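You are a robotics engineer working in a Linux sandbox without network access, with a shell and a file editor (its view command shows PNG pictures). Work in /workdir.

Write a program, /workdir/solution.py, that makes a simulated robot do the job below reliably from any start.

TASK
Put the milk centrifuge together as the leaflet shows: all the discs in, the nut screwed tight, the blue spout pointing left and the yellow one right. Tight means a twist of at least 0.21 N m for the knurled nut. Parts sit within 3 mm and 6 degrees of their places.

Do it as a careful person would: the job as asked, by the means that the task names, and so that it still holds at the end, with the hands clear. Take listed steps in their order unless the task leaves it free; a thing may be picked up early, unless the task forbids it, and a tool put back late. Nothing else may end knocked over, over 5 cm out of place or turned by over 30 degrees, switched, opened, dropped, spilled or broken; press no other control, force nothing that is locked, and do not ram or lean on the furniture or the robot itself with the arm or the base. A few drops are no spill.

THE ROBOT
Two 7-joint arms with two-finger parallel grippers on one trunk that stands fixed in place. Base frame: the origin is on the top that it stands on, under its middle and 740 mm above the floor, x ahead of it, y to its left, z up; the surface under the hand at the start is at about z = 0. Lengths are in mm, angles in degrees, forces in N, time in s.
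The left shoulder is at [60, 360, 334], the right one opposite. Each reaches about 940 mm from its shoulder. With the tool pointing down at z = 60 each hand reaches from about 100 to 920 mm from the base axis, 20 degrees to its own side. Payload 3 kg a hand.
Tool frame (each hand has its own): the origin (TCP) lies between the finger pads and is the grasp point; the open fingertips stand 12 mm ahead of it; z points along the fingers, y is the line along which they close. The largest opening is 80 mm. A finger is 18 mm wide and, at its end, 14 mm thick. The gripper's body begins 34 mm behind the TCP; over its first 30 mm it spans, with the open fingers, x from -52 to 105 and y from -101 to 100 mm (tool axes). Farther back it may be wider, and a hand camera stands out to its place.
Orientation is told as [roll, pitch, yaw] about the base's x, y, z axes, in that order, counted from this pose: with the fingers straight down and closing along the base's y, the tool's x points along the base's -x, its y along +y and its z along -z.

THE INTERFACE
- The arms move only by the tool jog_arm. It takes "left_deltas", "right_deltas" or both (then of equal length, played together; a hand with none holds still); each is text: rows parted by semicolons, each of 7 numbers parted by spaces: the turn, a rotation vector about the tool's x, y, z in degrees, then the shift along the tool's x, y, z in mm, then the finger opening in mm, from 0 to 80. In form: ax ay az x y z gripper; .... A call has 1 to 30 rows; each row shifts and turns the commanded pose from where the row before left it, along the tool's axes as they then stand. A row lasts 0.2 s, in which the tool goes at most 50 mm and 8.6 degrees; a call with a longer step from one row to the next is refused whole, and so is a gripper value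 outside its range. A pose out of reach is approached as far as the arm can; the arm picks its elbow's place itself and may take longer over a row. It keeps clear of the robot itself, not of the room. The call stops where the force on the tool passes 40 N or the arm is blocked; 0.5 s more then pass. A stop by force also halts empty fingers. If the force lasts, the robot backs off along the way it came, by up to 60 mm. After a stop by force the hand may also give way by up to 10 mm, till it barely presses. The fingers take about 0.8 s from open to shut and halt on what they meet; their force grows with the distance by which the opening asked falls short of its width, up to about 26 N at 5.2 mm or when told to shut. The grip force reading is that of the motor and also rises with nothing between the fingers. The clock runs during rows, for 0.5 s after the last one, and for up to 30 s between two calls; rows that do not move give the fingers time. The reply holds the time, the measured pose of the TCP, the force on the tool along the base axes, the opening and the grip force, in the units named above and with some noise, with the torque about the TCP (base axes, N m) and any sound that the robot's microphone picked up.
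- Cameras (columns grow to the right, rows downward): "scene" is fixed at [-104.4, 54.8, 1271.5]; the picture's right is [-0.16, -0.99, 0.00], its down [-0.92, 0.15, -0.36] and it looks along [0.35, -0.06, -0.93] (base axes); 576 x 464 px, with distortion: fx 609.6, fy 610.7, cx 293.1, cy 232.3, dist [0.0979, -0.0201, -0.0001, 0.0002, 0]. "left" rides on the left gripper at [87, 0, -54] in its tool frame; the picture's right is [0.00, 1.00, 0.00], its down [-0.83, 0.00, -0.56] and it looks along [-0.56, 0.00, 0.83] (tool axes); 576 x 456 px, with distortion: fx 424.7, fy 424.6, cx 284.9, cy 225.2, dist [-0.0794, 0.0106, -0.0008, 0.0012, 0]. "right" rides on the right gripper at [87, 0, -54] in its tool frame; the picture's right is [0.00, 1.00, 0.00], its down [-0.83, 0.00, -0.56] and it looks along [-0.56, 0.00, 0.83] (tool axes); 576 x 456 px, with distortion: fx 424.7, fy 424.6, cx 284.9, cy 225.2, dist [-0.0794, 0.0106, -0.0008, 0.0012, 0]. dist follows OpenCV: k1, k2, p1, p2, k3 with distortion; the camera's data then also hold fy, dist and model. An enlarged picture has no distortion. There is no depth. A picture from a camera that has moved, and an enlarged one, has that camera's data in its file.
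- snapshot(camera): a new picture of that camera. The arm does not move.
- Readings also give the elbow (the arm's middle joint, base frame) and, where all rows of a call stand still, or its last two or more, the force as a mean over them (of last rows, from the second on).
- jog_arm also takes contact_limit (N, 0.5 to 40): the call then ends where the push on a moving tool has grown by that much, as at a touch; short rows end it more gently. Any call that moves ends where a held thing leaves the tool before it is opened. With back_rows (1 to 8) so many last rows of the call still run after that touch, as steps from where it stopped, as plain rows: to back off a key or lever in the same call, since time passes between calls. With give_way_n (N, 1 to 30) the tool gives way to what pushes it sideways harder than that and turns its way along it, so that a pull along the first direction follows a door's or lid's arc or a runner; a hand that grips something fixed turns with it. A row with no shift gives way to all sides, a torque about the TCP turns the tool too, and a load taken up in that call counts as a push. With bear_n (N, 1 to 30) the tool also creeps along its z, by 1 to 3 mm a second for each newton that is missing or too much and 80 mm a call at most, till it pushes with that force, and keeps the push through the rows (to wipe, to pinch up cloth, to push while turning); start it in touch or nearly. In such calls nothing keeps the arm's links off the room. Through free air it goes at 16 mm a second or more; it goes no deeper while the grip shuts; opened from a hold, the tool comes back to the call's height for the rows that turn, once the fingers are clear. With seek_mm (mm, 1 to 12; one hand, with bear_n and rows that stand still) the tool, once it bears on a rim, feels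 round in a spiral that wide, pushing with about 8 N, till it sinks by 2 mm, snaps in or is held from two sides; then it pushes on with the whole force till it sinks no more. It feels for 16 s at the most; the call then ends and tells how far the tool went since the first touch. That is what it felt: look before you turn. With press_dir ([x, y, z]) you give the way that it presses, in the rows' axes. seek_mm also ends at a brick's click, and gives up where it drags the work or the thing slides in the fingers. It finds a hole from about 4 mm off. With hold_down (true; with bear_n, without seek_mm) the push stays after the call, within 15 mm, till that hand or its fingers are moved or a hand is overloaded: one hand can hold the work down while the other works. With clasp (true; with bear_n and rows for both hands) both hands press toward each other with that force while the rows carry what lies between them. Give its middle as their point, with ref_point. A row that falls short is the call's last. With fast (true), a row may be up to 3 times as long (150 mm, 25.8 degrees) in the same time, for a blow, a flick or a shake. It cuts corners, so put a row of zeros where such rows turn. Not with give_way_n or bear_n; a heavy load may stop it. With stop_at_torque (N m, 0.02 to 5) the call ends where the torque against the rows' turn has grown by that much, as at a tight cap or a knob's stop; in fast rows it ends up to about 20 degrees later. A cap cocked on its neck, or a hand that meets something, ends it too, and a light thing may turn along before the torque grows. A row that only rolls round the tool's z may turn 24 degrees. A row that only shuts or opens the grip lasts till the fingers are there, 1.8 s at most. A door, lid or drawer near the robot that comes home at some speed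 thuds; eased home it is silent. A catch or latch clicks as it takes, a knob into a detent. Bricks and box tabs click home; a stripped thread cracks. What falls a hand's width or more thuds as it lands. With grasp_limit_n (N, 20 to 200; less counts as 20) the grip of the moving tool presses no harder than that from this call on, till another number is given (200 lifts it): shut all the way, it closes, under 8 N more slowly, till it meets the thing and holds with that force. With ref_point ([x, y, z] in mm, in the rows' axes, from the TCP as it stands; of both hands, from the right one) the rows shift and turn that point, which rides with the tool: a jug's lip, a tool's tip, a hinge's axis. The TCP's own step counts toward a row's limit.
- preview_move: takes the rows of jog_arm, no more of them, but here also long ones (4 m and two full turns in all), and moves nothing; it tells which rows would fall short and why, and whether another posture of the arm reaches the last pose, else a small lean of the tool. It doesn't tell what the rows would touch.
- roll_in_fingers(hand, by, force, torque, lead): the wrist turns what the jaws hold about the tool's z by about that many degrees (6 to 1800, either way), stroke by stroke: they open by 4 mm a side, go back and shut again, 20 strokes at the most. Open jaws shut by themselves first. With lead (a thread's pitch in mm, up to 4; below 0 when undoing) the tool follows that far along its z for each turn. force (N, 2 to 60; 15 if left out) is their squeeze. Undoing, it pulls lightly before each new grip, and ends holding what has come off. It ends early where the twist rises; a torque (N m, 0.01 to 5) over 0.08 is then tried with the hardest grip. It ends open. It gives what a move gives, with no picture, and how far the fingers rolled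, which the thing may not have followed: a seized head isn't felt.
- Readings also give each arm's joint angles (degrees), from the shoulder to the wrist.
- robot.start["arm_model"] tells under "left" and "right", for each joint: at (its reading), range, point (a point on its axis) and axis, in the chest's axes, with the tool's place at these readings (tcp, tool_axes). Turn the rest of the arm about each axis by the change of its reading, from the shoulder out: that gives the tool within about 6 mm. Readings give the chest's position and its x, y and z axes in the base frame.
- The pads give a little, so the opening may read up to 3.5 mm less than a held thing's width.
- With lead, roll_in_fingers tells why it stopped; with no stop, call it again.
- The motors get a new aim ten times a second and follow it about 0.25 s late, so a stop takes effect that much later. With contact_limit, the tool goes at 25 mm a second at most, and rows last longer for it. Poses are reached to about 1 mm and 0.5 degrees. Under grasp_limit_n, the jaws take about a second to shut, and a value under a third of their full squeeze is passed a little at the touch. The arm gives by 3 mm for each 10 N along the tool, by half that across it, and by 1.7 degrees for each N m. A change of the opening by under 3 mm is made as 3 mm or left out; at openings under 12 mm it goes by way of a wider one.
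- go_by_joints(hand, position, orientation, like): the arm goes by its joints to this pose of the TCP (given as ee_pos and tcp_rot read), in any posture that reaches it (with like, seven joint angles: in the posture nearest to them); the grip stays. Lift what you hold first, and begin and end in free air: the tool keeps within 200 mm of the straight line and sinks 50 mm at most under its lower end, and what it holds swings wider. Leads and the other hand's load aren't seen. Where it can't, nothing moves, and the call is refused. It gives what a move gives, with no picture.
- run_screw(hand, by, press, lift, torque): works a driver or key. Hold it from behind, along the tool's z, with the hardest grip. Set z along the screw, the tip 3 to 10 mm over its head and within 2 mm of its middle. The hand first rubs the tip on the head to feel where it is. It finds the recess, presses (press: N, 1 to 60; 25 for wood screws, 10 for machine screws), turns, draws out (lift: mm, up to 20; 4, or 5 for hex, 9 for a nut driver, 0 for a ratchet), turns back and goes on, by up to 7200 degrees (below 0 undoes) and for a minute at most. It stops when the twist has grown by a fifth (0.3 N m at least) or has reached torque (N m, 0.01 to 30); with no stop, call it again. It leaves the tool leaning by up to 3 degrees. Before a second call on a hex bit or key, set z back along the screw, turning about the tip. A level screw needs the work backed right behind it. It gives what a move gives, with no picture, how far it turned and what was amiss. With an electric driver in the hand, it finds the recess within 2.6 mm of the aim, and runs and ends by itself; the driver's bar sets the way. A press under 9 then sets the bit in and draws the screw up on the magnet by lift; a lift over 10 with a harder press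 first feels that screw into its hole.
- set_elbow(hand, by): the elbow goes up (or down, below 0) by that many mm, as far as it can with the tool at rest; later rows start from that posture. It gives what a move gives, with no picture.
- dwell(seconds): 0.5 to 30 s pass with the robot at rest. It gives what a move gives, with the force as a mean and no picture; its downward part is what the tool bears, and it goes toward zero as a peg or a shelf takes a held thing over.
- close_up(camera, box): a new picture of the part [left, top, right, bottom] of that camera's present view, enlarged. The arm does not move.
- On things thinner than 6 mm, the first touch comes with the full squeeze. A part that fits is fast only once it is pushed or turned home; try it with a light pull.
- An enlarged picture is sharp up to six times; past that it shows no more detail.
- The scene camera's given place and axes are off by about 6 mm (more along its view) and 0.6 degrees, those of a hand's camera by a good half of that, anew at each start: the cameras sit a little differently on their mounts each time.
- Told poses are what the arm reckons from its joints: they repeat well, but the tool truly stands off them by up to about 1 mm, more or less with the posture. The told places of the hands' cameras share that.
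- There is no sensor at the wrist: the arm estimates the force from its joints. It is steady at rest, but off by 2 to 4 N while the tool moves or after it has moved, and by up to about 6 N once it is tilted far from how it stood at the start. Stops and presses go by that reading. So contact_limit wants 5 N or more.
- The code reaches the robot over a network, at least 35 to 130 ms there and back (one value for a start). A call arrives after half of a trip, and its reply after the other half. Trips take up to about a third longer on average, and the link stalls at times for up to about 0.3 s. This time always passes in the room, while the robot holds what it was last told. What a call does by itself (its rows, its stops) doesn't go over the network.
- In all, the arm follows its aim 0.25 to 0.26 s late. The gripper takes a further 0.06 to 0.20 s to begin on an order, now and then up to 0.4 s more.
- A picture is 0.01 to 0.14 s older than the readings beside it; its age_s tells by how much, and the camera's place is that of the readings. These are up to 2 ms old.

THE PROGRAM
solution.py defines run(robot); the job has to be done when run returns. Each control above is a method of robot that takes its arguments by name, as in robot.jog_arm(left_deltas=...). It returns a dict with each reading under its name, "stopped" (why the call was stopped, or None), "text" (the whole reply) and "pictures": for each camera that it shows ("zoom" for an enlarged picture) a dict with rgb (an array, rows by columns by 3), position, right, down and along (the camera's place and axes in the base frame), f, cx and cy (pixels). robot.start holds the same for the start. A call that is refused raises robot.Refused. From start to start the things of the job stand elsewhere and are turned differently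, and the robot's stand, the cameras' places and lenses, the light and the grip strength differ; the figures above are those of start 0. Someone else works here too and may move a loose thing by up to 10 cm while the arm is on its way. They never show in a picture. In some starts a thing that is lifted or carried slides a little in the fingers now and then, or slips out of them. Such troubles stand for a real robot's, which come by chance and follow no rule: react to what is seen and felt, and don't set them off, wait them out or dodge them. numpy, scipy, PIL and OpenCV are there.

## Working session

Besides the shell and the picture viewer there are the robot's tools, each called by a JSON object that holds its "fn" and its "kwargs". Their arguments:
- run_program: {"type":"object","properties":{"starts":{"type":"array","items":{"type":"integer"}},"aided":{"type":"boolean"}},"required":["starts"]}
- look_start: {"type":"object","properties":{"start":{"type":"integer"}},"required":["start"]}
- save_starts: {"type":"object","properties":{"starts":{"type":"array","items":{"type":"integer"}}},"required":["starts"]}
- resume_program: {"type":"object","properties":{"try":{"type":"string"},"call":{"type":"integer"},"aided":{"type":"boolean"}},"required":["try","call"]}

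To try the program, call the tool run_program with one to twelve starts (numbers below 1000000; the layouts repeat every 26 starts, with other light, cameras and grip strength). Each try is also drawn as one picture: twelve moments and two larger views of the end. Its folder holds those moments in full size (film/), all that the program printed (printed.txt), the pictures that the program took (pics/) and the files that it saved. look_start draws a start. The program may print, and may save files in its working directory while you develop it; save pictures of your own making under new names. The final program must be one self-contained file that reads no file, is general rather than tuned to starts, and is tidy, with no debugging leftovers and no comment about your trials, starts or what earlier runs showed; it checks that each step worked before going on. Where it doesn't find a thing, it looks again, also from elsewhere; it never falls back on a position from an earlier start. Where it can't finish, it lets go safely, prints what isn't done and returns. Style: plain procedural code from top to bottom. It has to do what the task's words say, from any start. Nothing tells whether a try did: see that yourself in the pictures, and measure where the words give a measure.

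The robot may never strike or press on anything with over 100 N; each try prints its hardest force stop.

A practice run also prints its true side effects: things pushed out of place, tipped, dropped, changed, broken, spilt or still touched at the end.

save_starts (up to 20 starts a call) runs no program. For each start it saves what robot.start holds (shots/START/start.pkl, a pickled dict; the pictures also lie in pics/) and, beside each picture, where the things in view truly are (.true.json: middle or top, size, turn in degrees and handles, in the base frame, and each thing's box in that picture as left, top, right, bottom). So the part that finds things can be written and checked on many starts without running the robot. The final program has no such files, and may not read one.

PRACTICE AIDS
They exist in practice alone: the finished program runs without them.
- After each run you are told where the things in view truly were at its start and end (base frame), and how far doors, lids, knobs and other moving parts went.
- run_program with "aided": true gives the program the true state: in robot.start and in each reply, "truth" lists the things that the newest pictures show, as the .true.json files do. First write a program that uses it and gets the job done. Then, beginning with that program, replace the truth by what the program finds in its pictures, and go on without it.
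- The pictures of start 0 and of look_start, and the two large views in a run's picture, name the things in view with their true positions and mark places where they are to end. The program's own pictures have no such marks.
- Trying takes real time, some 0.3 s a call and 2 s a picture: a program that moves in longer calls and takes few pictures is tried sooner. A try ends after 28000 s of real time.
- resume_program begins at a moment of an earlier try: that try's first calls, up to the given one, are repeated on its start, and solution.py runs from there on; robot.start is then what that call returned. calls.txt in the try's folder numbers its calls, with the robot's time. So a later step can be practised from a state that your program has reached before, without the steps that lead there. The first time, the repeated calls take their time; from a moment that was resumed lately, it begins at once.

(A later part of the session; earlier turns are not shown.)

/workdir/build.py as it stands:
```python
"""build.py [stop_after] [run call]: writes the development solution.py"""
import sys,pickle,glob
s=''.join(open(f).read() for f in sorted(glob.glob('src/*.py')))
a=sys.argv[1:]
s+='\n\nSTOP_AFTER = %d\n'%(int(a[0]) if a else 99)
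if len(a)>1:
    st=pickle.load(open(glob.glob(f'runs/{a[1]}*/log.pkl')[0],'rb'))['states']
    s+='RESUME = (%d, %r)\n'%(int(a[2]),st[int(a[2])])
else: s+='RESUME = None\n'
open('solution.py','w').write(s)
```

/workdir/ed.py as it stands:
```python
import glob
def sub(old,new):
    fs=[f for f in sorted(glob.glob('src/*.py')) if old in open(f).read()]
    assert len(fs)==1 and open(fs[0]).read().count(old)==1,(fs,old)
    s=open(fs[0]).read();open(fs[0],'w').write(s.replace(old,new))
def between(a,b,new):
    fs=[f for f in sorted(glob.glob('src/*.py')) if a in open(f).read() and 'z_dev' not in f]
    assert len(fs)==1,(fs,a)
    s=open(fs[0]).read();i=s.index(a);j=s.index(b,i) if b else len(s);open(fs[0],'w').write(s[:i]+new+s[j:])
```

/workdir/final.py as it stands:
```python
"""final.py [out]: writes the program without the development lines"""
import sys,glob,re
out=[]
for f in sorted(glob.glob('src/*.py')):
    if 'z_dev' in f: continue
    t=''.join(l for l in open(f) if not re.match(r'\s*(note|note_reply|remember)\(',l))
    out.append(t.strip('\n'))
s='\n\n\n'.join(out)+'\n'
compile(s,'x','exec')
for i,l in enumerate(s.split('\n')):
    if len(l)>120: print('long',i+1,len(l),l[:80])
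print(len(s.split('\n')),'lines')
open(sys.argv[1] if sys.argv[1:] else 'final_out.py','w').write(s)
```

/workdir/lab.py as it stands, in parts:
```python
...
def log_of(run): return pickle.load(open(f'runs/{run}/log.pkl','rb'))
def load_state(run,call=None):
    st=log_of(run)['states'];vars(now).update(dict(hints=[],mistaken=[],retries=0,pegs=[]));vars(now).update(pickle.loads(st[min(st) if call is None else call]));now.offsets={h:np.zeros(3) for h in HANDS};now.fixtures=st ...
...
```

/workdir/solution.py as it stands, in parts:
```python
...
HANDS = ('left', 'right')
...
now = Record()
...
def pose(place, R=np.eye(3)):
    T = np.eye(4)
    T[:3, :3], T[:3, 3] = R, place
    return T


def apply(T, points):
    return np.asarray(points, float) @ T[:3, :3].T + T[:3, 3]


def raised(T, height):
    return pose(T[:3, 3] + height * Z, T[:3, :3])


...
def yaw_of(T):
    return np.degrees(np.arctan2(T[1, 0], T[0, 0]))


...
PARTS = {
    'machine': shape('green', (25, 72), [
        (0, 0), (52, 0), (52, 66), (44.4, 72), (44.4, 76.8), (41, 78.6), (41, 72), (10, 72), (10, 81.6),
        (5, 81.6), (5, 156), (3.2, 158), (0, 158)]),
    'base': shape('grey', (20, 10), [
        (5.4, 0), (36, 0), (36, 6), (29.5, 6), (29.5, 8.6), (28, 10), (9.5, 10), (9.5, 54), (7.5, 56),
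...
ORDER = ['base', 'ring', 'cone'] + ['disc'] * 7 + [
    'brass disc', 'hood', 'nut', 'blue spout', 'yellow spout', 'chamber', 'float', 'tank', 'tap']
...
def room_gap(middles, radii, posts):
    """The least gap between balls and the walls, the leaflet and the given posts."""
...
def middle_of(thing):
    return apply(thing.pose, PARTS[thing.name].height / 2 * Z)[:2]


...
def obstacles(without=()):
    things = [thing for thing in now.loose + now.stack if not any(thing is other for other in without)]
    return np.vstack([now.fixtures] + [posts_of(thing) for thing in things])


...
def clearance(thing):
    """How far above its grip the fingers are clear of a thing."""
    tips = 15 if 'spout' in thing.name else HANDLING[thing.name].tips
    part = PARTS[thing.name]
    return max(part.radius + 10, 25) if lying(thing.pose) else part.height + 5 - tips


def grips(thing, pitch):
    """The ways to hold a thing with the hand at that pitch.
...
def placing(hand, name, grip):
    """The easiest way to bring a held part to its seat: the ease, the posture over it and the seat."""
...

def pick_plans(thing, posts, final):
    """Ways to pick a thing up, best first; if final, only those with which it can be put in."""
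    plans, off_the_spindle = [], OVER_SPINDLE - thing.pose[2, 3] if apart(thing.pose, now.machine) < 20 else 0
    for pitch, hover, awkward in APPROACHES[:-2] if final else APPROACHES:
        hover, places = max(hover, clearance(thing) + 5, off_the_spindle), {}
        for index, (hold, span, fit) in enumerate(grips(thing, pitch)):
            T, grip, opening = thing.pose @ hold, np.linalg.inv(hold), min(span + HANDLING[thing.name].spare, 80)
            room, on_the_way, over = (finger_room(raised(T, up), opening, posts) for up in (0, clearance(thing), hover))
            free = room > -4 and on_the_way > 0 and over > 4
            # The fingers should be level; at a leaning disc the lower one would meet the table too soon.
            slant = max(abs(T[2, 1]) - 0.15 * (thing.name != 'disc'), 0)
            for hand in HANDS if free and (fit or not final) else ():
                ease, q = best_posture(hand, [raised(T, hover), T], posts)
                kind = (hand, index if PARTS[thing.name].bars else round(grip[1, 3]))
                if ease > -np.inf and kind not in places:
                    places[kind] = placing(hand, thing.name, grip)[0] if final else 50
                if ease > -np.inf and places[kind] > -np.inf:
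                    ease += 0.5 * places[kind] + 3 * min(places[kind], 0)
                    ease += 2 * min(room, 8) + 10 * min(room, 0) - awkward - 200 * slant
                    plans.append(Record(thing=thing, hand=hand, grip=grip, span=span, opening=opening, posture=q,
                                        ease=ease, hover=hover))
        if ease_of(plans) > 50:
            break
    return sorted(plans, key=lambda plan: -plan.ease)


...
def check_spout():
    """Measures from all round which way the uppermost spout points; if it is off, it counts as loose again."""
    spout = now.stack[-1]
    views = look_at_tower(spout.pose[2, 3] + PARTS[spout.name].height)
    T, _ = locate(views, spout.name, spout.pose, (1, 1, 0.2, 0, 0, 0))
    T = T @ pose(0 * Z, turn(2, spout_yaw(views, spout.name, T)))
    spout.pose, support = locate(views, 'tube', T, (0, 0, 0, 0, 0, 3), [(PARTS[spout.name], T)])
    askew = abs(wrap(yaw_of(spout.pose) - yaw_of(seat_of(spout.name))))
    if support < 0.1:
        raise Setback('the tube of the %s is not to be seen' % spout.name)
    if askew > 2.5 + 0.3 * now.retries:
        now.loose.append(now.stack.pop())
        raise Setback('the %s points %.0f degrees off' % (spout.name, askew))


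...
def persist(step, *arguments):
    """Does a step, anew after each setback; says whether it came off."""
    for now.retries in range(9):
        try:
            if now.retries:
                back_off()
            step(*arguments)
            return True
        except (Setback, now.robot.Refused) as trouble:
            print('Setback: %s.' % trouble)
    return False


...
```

```bash
cd /workdir && cat > t91.py <<'E'
from PIL import Image, ImageDraw
import glob,sys
def snaps(run):
    cs=[int(l.split()[0]) for l in open(f'runs/{run}/calls.txt') if 'snapshot' in l]
    fs=sorted(glob.glob(f'runs/{run}/pics/*.png'),key=lambda f:int(f.split('/')[-1].split('_')[0]))[3:]
    return dict(zip(cs[::-1],fs[::-1]))
def mont(run,cs,out,w=4,s=0.8):
    ims=[];S=snaps(run)
    for c in cs:
        im=Image.open(S[c]).convert('RGB');im=im.resize((int(576*s),int(456*s)));ImageDraw.Draw(im).text((5,5),'%d %s'%(c,S[c][-14:]),fill=(255,0,255));ims.append(im)
    W,H=ims[0].size;M=Image.new('RGB',(W*w,H*((len(ims)+w-1)//w)))
    for k,im in enumerate(ims): M.paste(im,(k%w*W,k//w*H))
    M.save(out)
if __name__=='__main__':
    mont('052_start143',[652,654,724,726,739,741,902,904],'v/s.png')
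    mont('052_start141',[535,538,578,581,585,587,614,617,619,740,742,852,854,1033,1036,1038,1040,1068,1071,1073],'v/s2.png',5,0.66)
E
python3 t91.py
```

```text
(no output)
```

View /workdir/v/s.png

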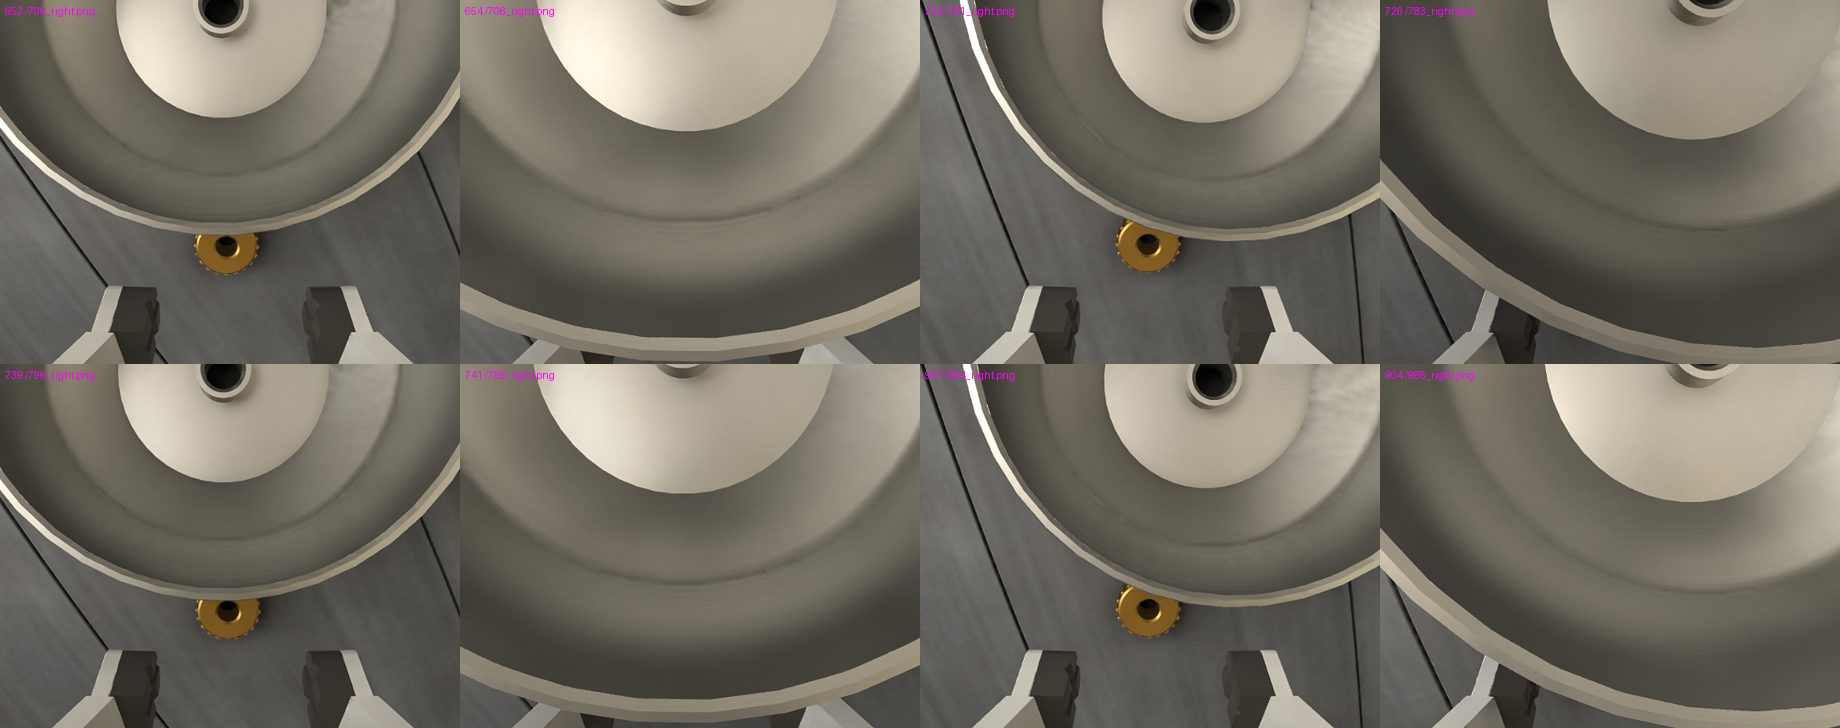

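View /workdir/v/s2.png

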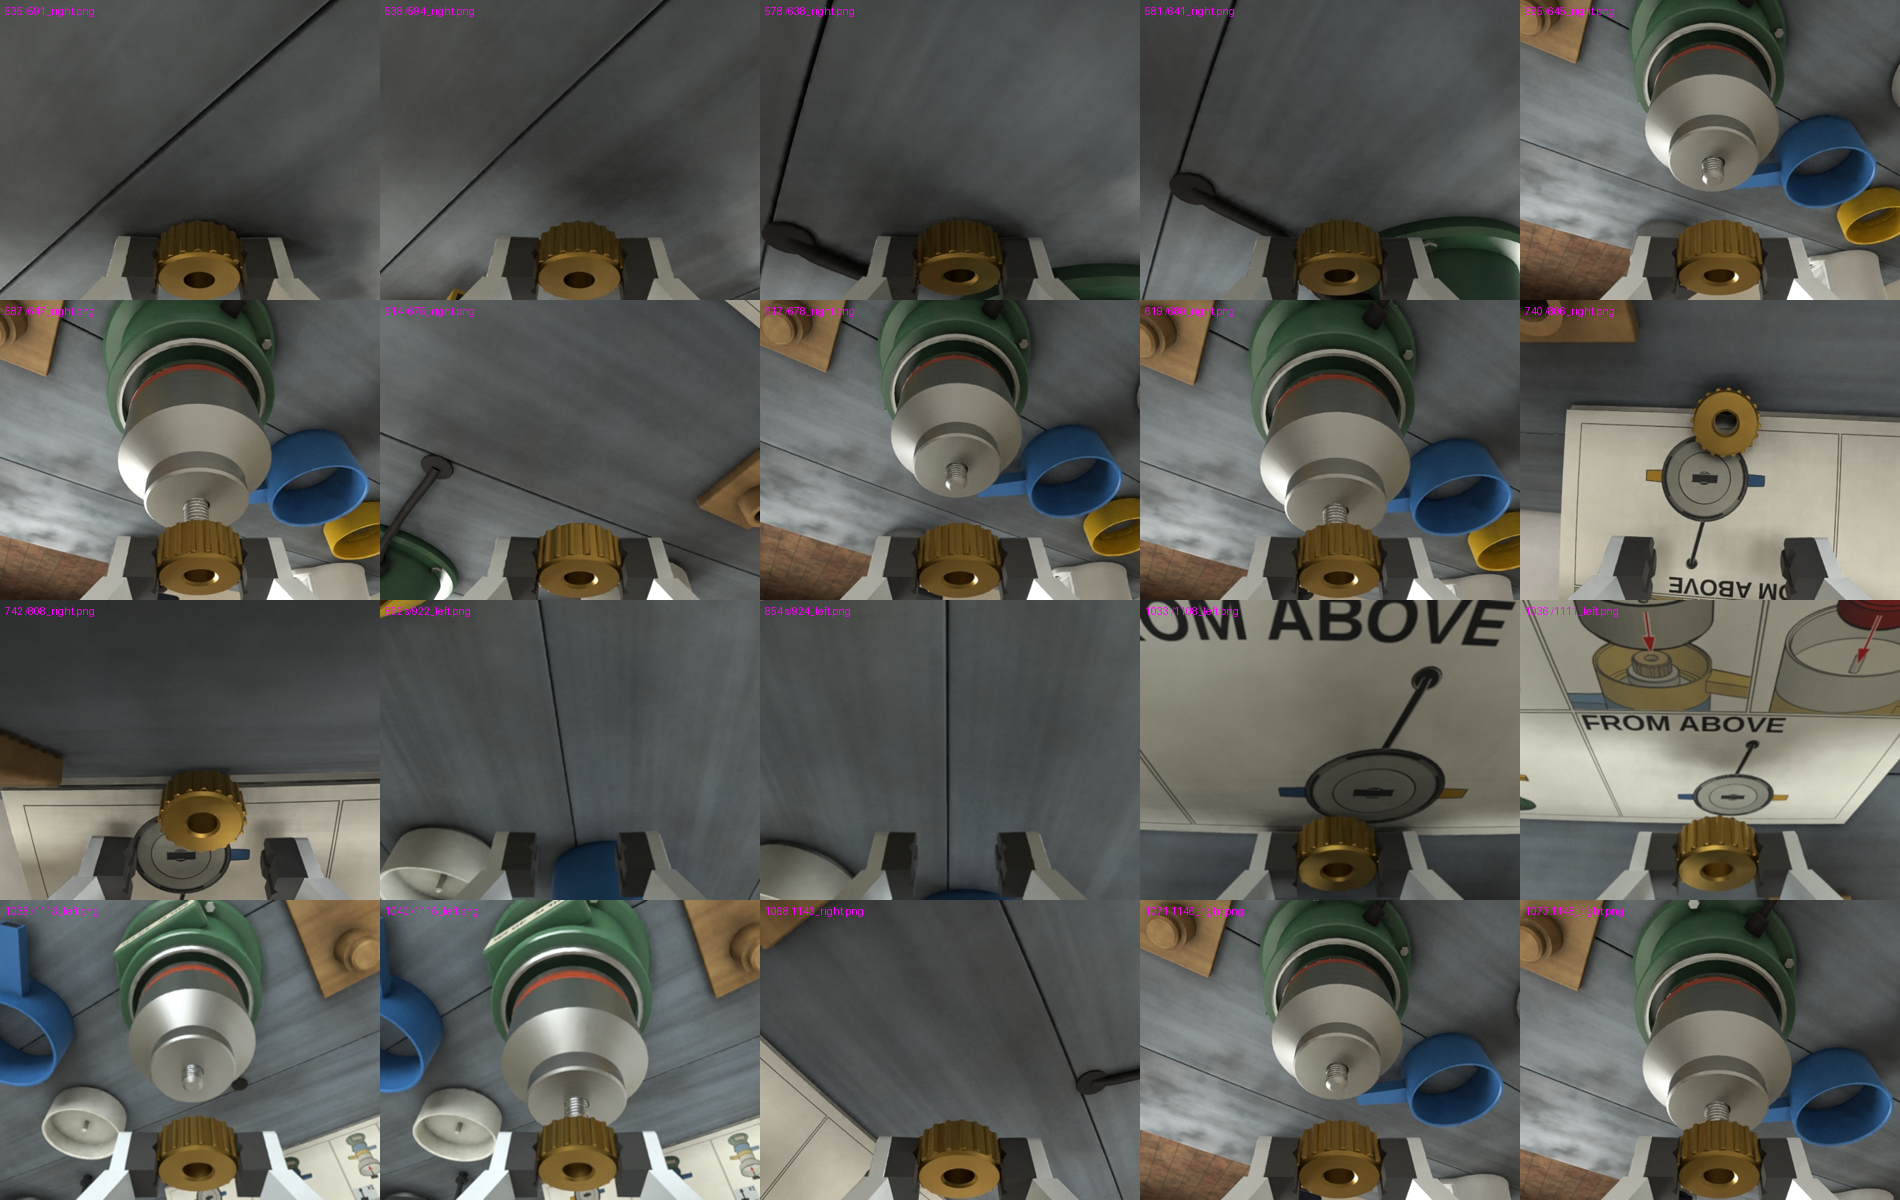

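```bash
cd /workdir && for d in runs/052_start*; do echo $d $(stat -c %y $d/pics/000_scene.png | cut -c12-19) $(stat -c %y $d/film.png | cut -c12-19); done; grep -n "retries" solution.py; grep -n "^def room_gap" -A14 solution.py; grep -n "^def clearance" -A6 solution.py; grep -n "^def middle_of" -A4 solution.py
python3 - <<'E'
from ed import *
sub('''def pick_plans(thing, posts, final):''','''def hidden(thing, hand, T, posts):
    """Whether something stands between a thing and the camera of a hand that is about to take it at T."""
    eye = (raised(T, clearance(thing)) @ now.mounts[hand])[:3, 3]
    top = [*middle_of(thing), apply(thing.pose, PARTS[thing.name].skin)[:, 2].max()]
    return room_gap(np.linspace(top, eye, 12)[2:], 0, posts) < 0


def pick_plans(thing, posts, final):''')
sub("""                    ease += 2 * min(room, 8) + 10 * min(room, 0) - awkward - 200 * slant
""","""                    ease += 2 * min(room, 8) + 10 * min(room, 0) - awkward - 200 * slant
                    ease -= 70 * hidden(thing, hand, T, posts)
""")
sub("for now.retries in range(9):","for now.retries in range(16):")
sub("askew > 2.5 + 0.3 * now.retries:","askew > min(2.5 + 0.3 * now.retries, 5):")
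E
cat > t92.py <<'E'
from lab import *
import multiprocessing as mp
real=hidden
def best(thing):
    P=pick_plans(thing,obstacles([thing]),True)
    return [(p.hand,round(yaw_of(thing.pose@np.linalg.inv(p.grip))),round(p.ease)) for p in P[:2]]
def job(a):
    global hidden
    run,call=a;load_state(run,call);out=[]
    name=ORDER[len(now.stack)-1]
    for thing in [t for t in now.loose if t.name==name][:2]:
        hidden=real;A=best(thing);hidden=lambda *a:False;B=best(thing)
        out.append((run,name,A[:1]==B[:1],A,B))
    return out
if __name__=='__main__':
    run='048_start117';st=sorted(log_of(run)['states'])
    for c in st:
        load_state(run,c)
        if ORDER[len(now.stack)-1]=='nut':break
    now.loose=[t for t in now.loose if t.name not in('nut','tank')]+[Record(name='tank',pose=pose((595,-399,0))),Record(name='nut',pose=pose((543,-493,0)))]
    nut=now.loose[-1];print(best(nut));hidden=lambda *a:False;print(best(nut));hidden=real
    jobs=[(r,c) for r in ('048_start119','048_start131','051_start50') for c in sorted(log_of(r)['states'])[:-1]]
    with mp.Pool(6) as p: R=sum(p.map(job,jobs),[])
    print(len(R),sum(r[2] for r in R));[print(r) for r in R if not r[2]]
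E
time timeout 100 python3 t92.py
```

```text
runs/052_start128 00:00:00 00:00:00
runs/052_start138 00:00:00 00:00:00
runs/052_start139 00:00:00 00:00:00
runs/052_start140 00:00:00 00:00:00
runs/052_start141 00:00:00 00:00:00
runs/052_start142 00:00:00 00:00:00
runs/052_start143 00:00:00 00:00:00
runs/052_start144 00:00:00 00:00:00
runs/052_start145 00:00:00 00:00:00
runs/052_start146 00:00:00 00:00:00
1512:    for plan in plans[now.retries % 2::2][:4] or plans:
1752:                    + 9 * now.retries * now.dice.random())
1810:    for attempt in range(now.retries, now.retries + 3):
2007:    if askew > 2.5 + 0.3 * now.retries:
2102:    for now.retries in range(9):
2104:            if now.retries:
2131:    now.table, now.held, now.retries = {}, None, 0
382:def room_gap(middles, radii, posts):
383-    """The least gap between balls and the walls, the leaflet and the given posts."""
384-    gap = post_gaps(middles, radii, posts)
385-    for planes in now.solids:
386-        outside = (middles @ planes[:, :3].T - planes[:, 3]).max(-1)
387-        gap = np.minimum(gap, (outside - radii).min(-1))
388-    return gap
389-
390-
391-def gaps(hand, q, extra, posts, other=None):
392-    """For each posture: its gaps to the robot, to the room and to the table top."""
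393-    middles, radii = arm_balls(hand, q, extra)
394-    moving, moving_radii = middles[..., 6:, :], radii[6:]
395-    berths = np.concatenate([LINK_BERTH * (BALLS[6:, 0] < 6), np.zeros(len(extra))])
396-    other = joints(OTHER[hand]) if other is None else other
1303:def clearance(thing):
1304-    """How far above its grip the fingers are clear of a thing."""
1305-    tips = 15 if 'spout' in thing.name else HANDLING[thing.name].tips
1306-    part = PARTS[thing.name]
1307-    return max(part.radius + 10, 25) if lying(thing.pose) else part.height + 5 - tips
1308-
1309-
797:def middle_of(thing):
798-    return apply(thing.pose, PARTS[thing.name].height / 2 * Z)[:2]
799-
800-
801-def overlaps(thing, others):
[]
[]
76 76
real	1m19.623s
user	2m25.257s
sys	0m4.399s
```

```bash
cd /workdir && cat > t92.py <<'E'
from lab import *
import lab,multiprocessing as mp
real=hidden
def best(thing,final=True):
    P=pick_plans(thing,obstacles([thing]),final)
    return P,[(p.hand,round(yaw_of(thing.pose@np.linalg.inv(p.grip))),round(p.ease),bool(real(thing,p.hand,thing.pose@np.linalg.inv(p.grip),obstacles([thing])))) for p in P[:4]]
def job(a):
    run,call=a;load_state(run,call);out=[]
    name=ORDER[len(now.stack)-1]
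    for thing in [t for t in now.loose if t.name==name][:1]:
        lab.hidden=lambda *a:False;P,B=best(thing)
        out.append((run,name,not any(b[3] for b in B[:1]),B))
    return out
if __name__=='__main__':
    run='048_start117';st=sorted(log_of(run)['states'])
    for c in st:
        load_state(run,c)
        if ORDER[len(now.stack)-1]=='nut':break
    print([(t.name,t.pose[:2,3]) for t in now.loose])
    now.loose=[Record(name='tank',pose=pose((595,-399,0))),Record(name='nut',pose=pose((543,-493,0)))]
    nut=now.loose[-1]
    for f in (True,False):
        lab.hidden=real;print(f,'new',best(nut,f)[1]);lab.hidden=lambda *a:False;print(f,'old',best(nut,f)[1],flush=True)
    jobs=[(r,c) for r in ('048_start119','048_start131') for c in sorted(log_of(r)['states'])[:-1]]
    with mp.Pool(2) as p: R=sum(p.map(job,jobs),[])
    print(len(R),sum(r[2] for r in R));[print(r) for r in R if not r[2]]
E
time timeout 60 python3 t92.py
```

```text
[('tap', array([ 400.4, -265.7])), ('nut', array([ 251.9, -588. ])), ('blue spout', array([ 223.7, -174. ])), ('yellow spout', array([ 230.7, -391.6])), ('chamber', array([474.4,  53.6])), ('tank', array([ 593.6, -397.8])), ('float', array([ 411. , -148.5]))]
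True new []
True old []
False new [('right', 90, 81, False), ('right', 30, 76, False), ('right', 75, 17, True), ('right', 60, 16, True)]
False old [('right', 75, 87, True), ('right', 60, 86, True), ('right', 45, 86, True), ('right', 90, 81, False)]
39 39
real	0m18.359s
user	0m34.252s
sys	0m0.342s
```

```bash
cd /workdir && cat > t93.py <<'E'
from t92 import *
run='048_start117';st=sorted(log_of(run)['states'])
for c in st:
    load_state(run,c)
    if ORDER[len(now.stack)-1]=='nut':break
print([t.name for t in now.stack], now.machine[:3,3])
nut=[t for t in now.loose if t.name=='nut'][0]
print('orig',best(nut)[1])
hold,span,fit=next(grips(nut,0));print(fit,[placing(h,'nut',np.linalg.inv(hold))[0] for h in HANDS])
E
timeout 40 python3 t93.py; grep -n "^def grips" -A34 src/*.py | cut -d- -f3- | cut -c1-150; python3 build.py; rm -rf src_053; cp -r src src_053; python3 final.py solution.py; python3 -c "import runpy;runpy.run_path('solution.py');print('ok')"; diff final_052.py solution.py
```

```text
['machine', 'base', 'ring', 'cone', 'disc', 'disc', 'disc', 'disc', 'disc', 'disc', 'disc', 'brass disc', 'hood'] [310.1   0.3   0. ]
orig [('right', 90, 77, False), ('right', 105, 77, False), ('right', 75, 77, False), ('right', 120, 77, False)]
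True [np.float64(55.46174099061858), np.float64(50.299818924083965)]
src/h_pick.py:143:def grips(thing, pitch):
    """The ways to hold a thing with the hand at that pitch.

    Each gives the tool's pose in the thing's frame, the width between the pads, and whether the
    thing can be put into the machine with it.
    """
    name, how = thing.name, HANDLING[thing.name]
    tips = pose(-turn(1, pitch) @ (9 * np.sign(pitch), 0, -FINGER_AHEAD), pointing(0, pitch))
    if lying(thing.pose) and name != 'tap':
        yield from ((hold, span, False) for hold, span in tumbled_grips(thing, pitch) if second_grips(name, hold, span))
        return
    if lying(thing.pose):
        yield from ((hold @ tips, span, final and pitch > 40) for hold, span, final in lying_tap_grips(thing.pose))
        return
    final = {'ring': pitch > 40, 'nut': pitch == 0, 'float': pitch == 0, 'blue spout': False}.get(name, True)
    height = how.tips - 2 * on_peg(name, thing.pose)
    for side in (1, -1) if how.out else (1,):
        for yaw in range(0, 360, 90 if name == 'tap' else 15):
            T = pose(0 * Z, turn(2, yaw)) @ pose((0, side * how.out, height), turn(0, -side * how.lean)) @ tips
            if 'spout' not in name or abs(wrap(yaw + side * 90)) > 35:
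                yield T, 44 if name == 'tap' and yaw % 180 else how.width, final
    if 'spout' in name:
        yield pose((84 - 0.3 * pitch, 0, 27), pointing(0, pitch)), 21, pitch > 35 or name == 'yellow spout'
        if pitch == 0:
            yield pose((84, 0, 27), pointing(180)), 21, True


def lying_tap_grips(T):
    """Places for the fingertips on the tap's handle and stem; from the handle's side, it can be put in."""
    quarter, half = (90, -90), (0, 180)
    if T[2, 0] > 0.7:
        up, places = turn(1, 90), [((-4, 0, 75), half, 14), ((8, 0, 75), quarter, 14), ((-9, 0, 45), half, 8)]
    else:
        up, places = turn(0, -90), [((0, -6, 75), quarter, 44), ((0, -6, 55), quarter, 8), ((0, -6, 30), quarter, 8),
                                    ((14, -6, 75), half, 14), ((-14, -6, 75), half, 14)]
2167 lines
ok
1407a1408,1414
> def hidden(thing, hand, T, posts):
>     """Whether something stands between a thing and the camera of a hand that is about to take it at T."""
>     eye = (raised(T, clearance(thing)) @ now.mounts[hand])[:3, 3]
>     top = [*middle_of(thing), apply(thing.pose, PARTS[thing.name].skin)[:, 2].max()]
>     return room_gap(np.linspace(top, eye, 12)[2:], 0, posts) < 0
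> 
> 
1426a1434
>                     ease -= 70 * hidden(thing, hand, T, posts)
2007c2015
<     if askew > 2.5 + 0.3 * now.retries:
---
>     if askew > min(2.5 + 0.3 * now.retries, 5):
2102c2110
<     for now.retries in range(9):
---
>     for now.retries in range(16):
```

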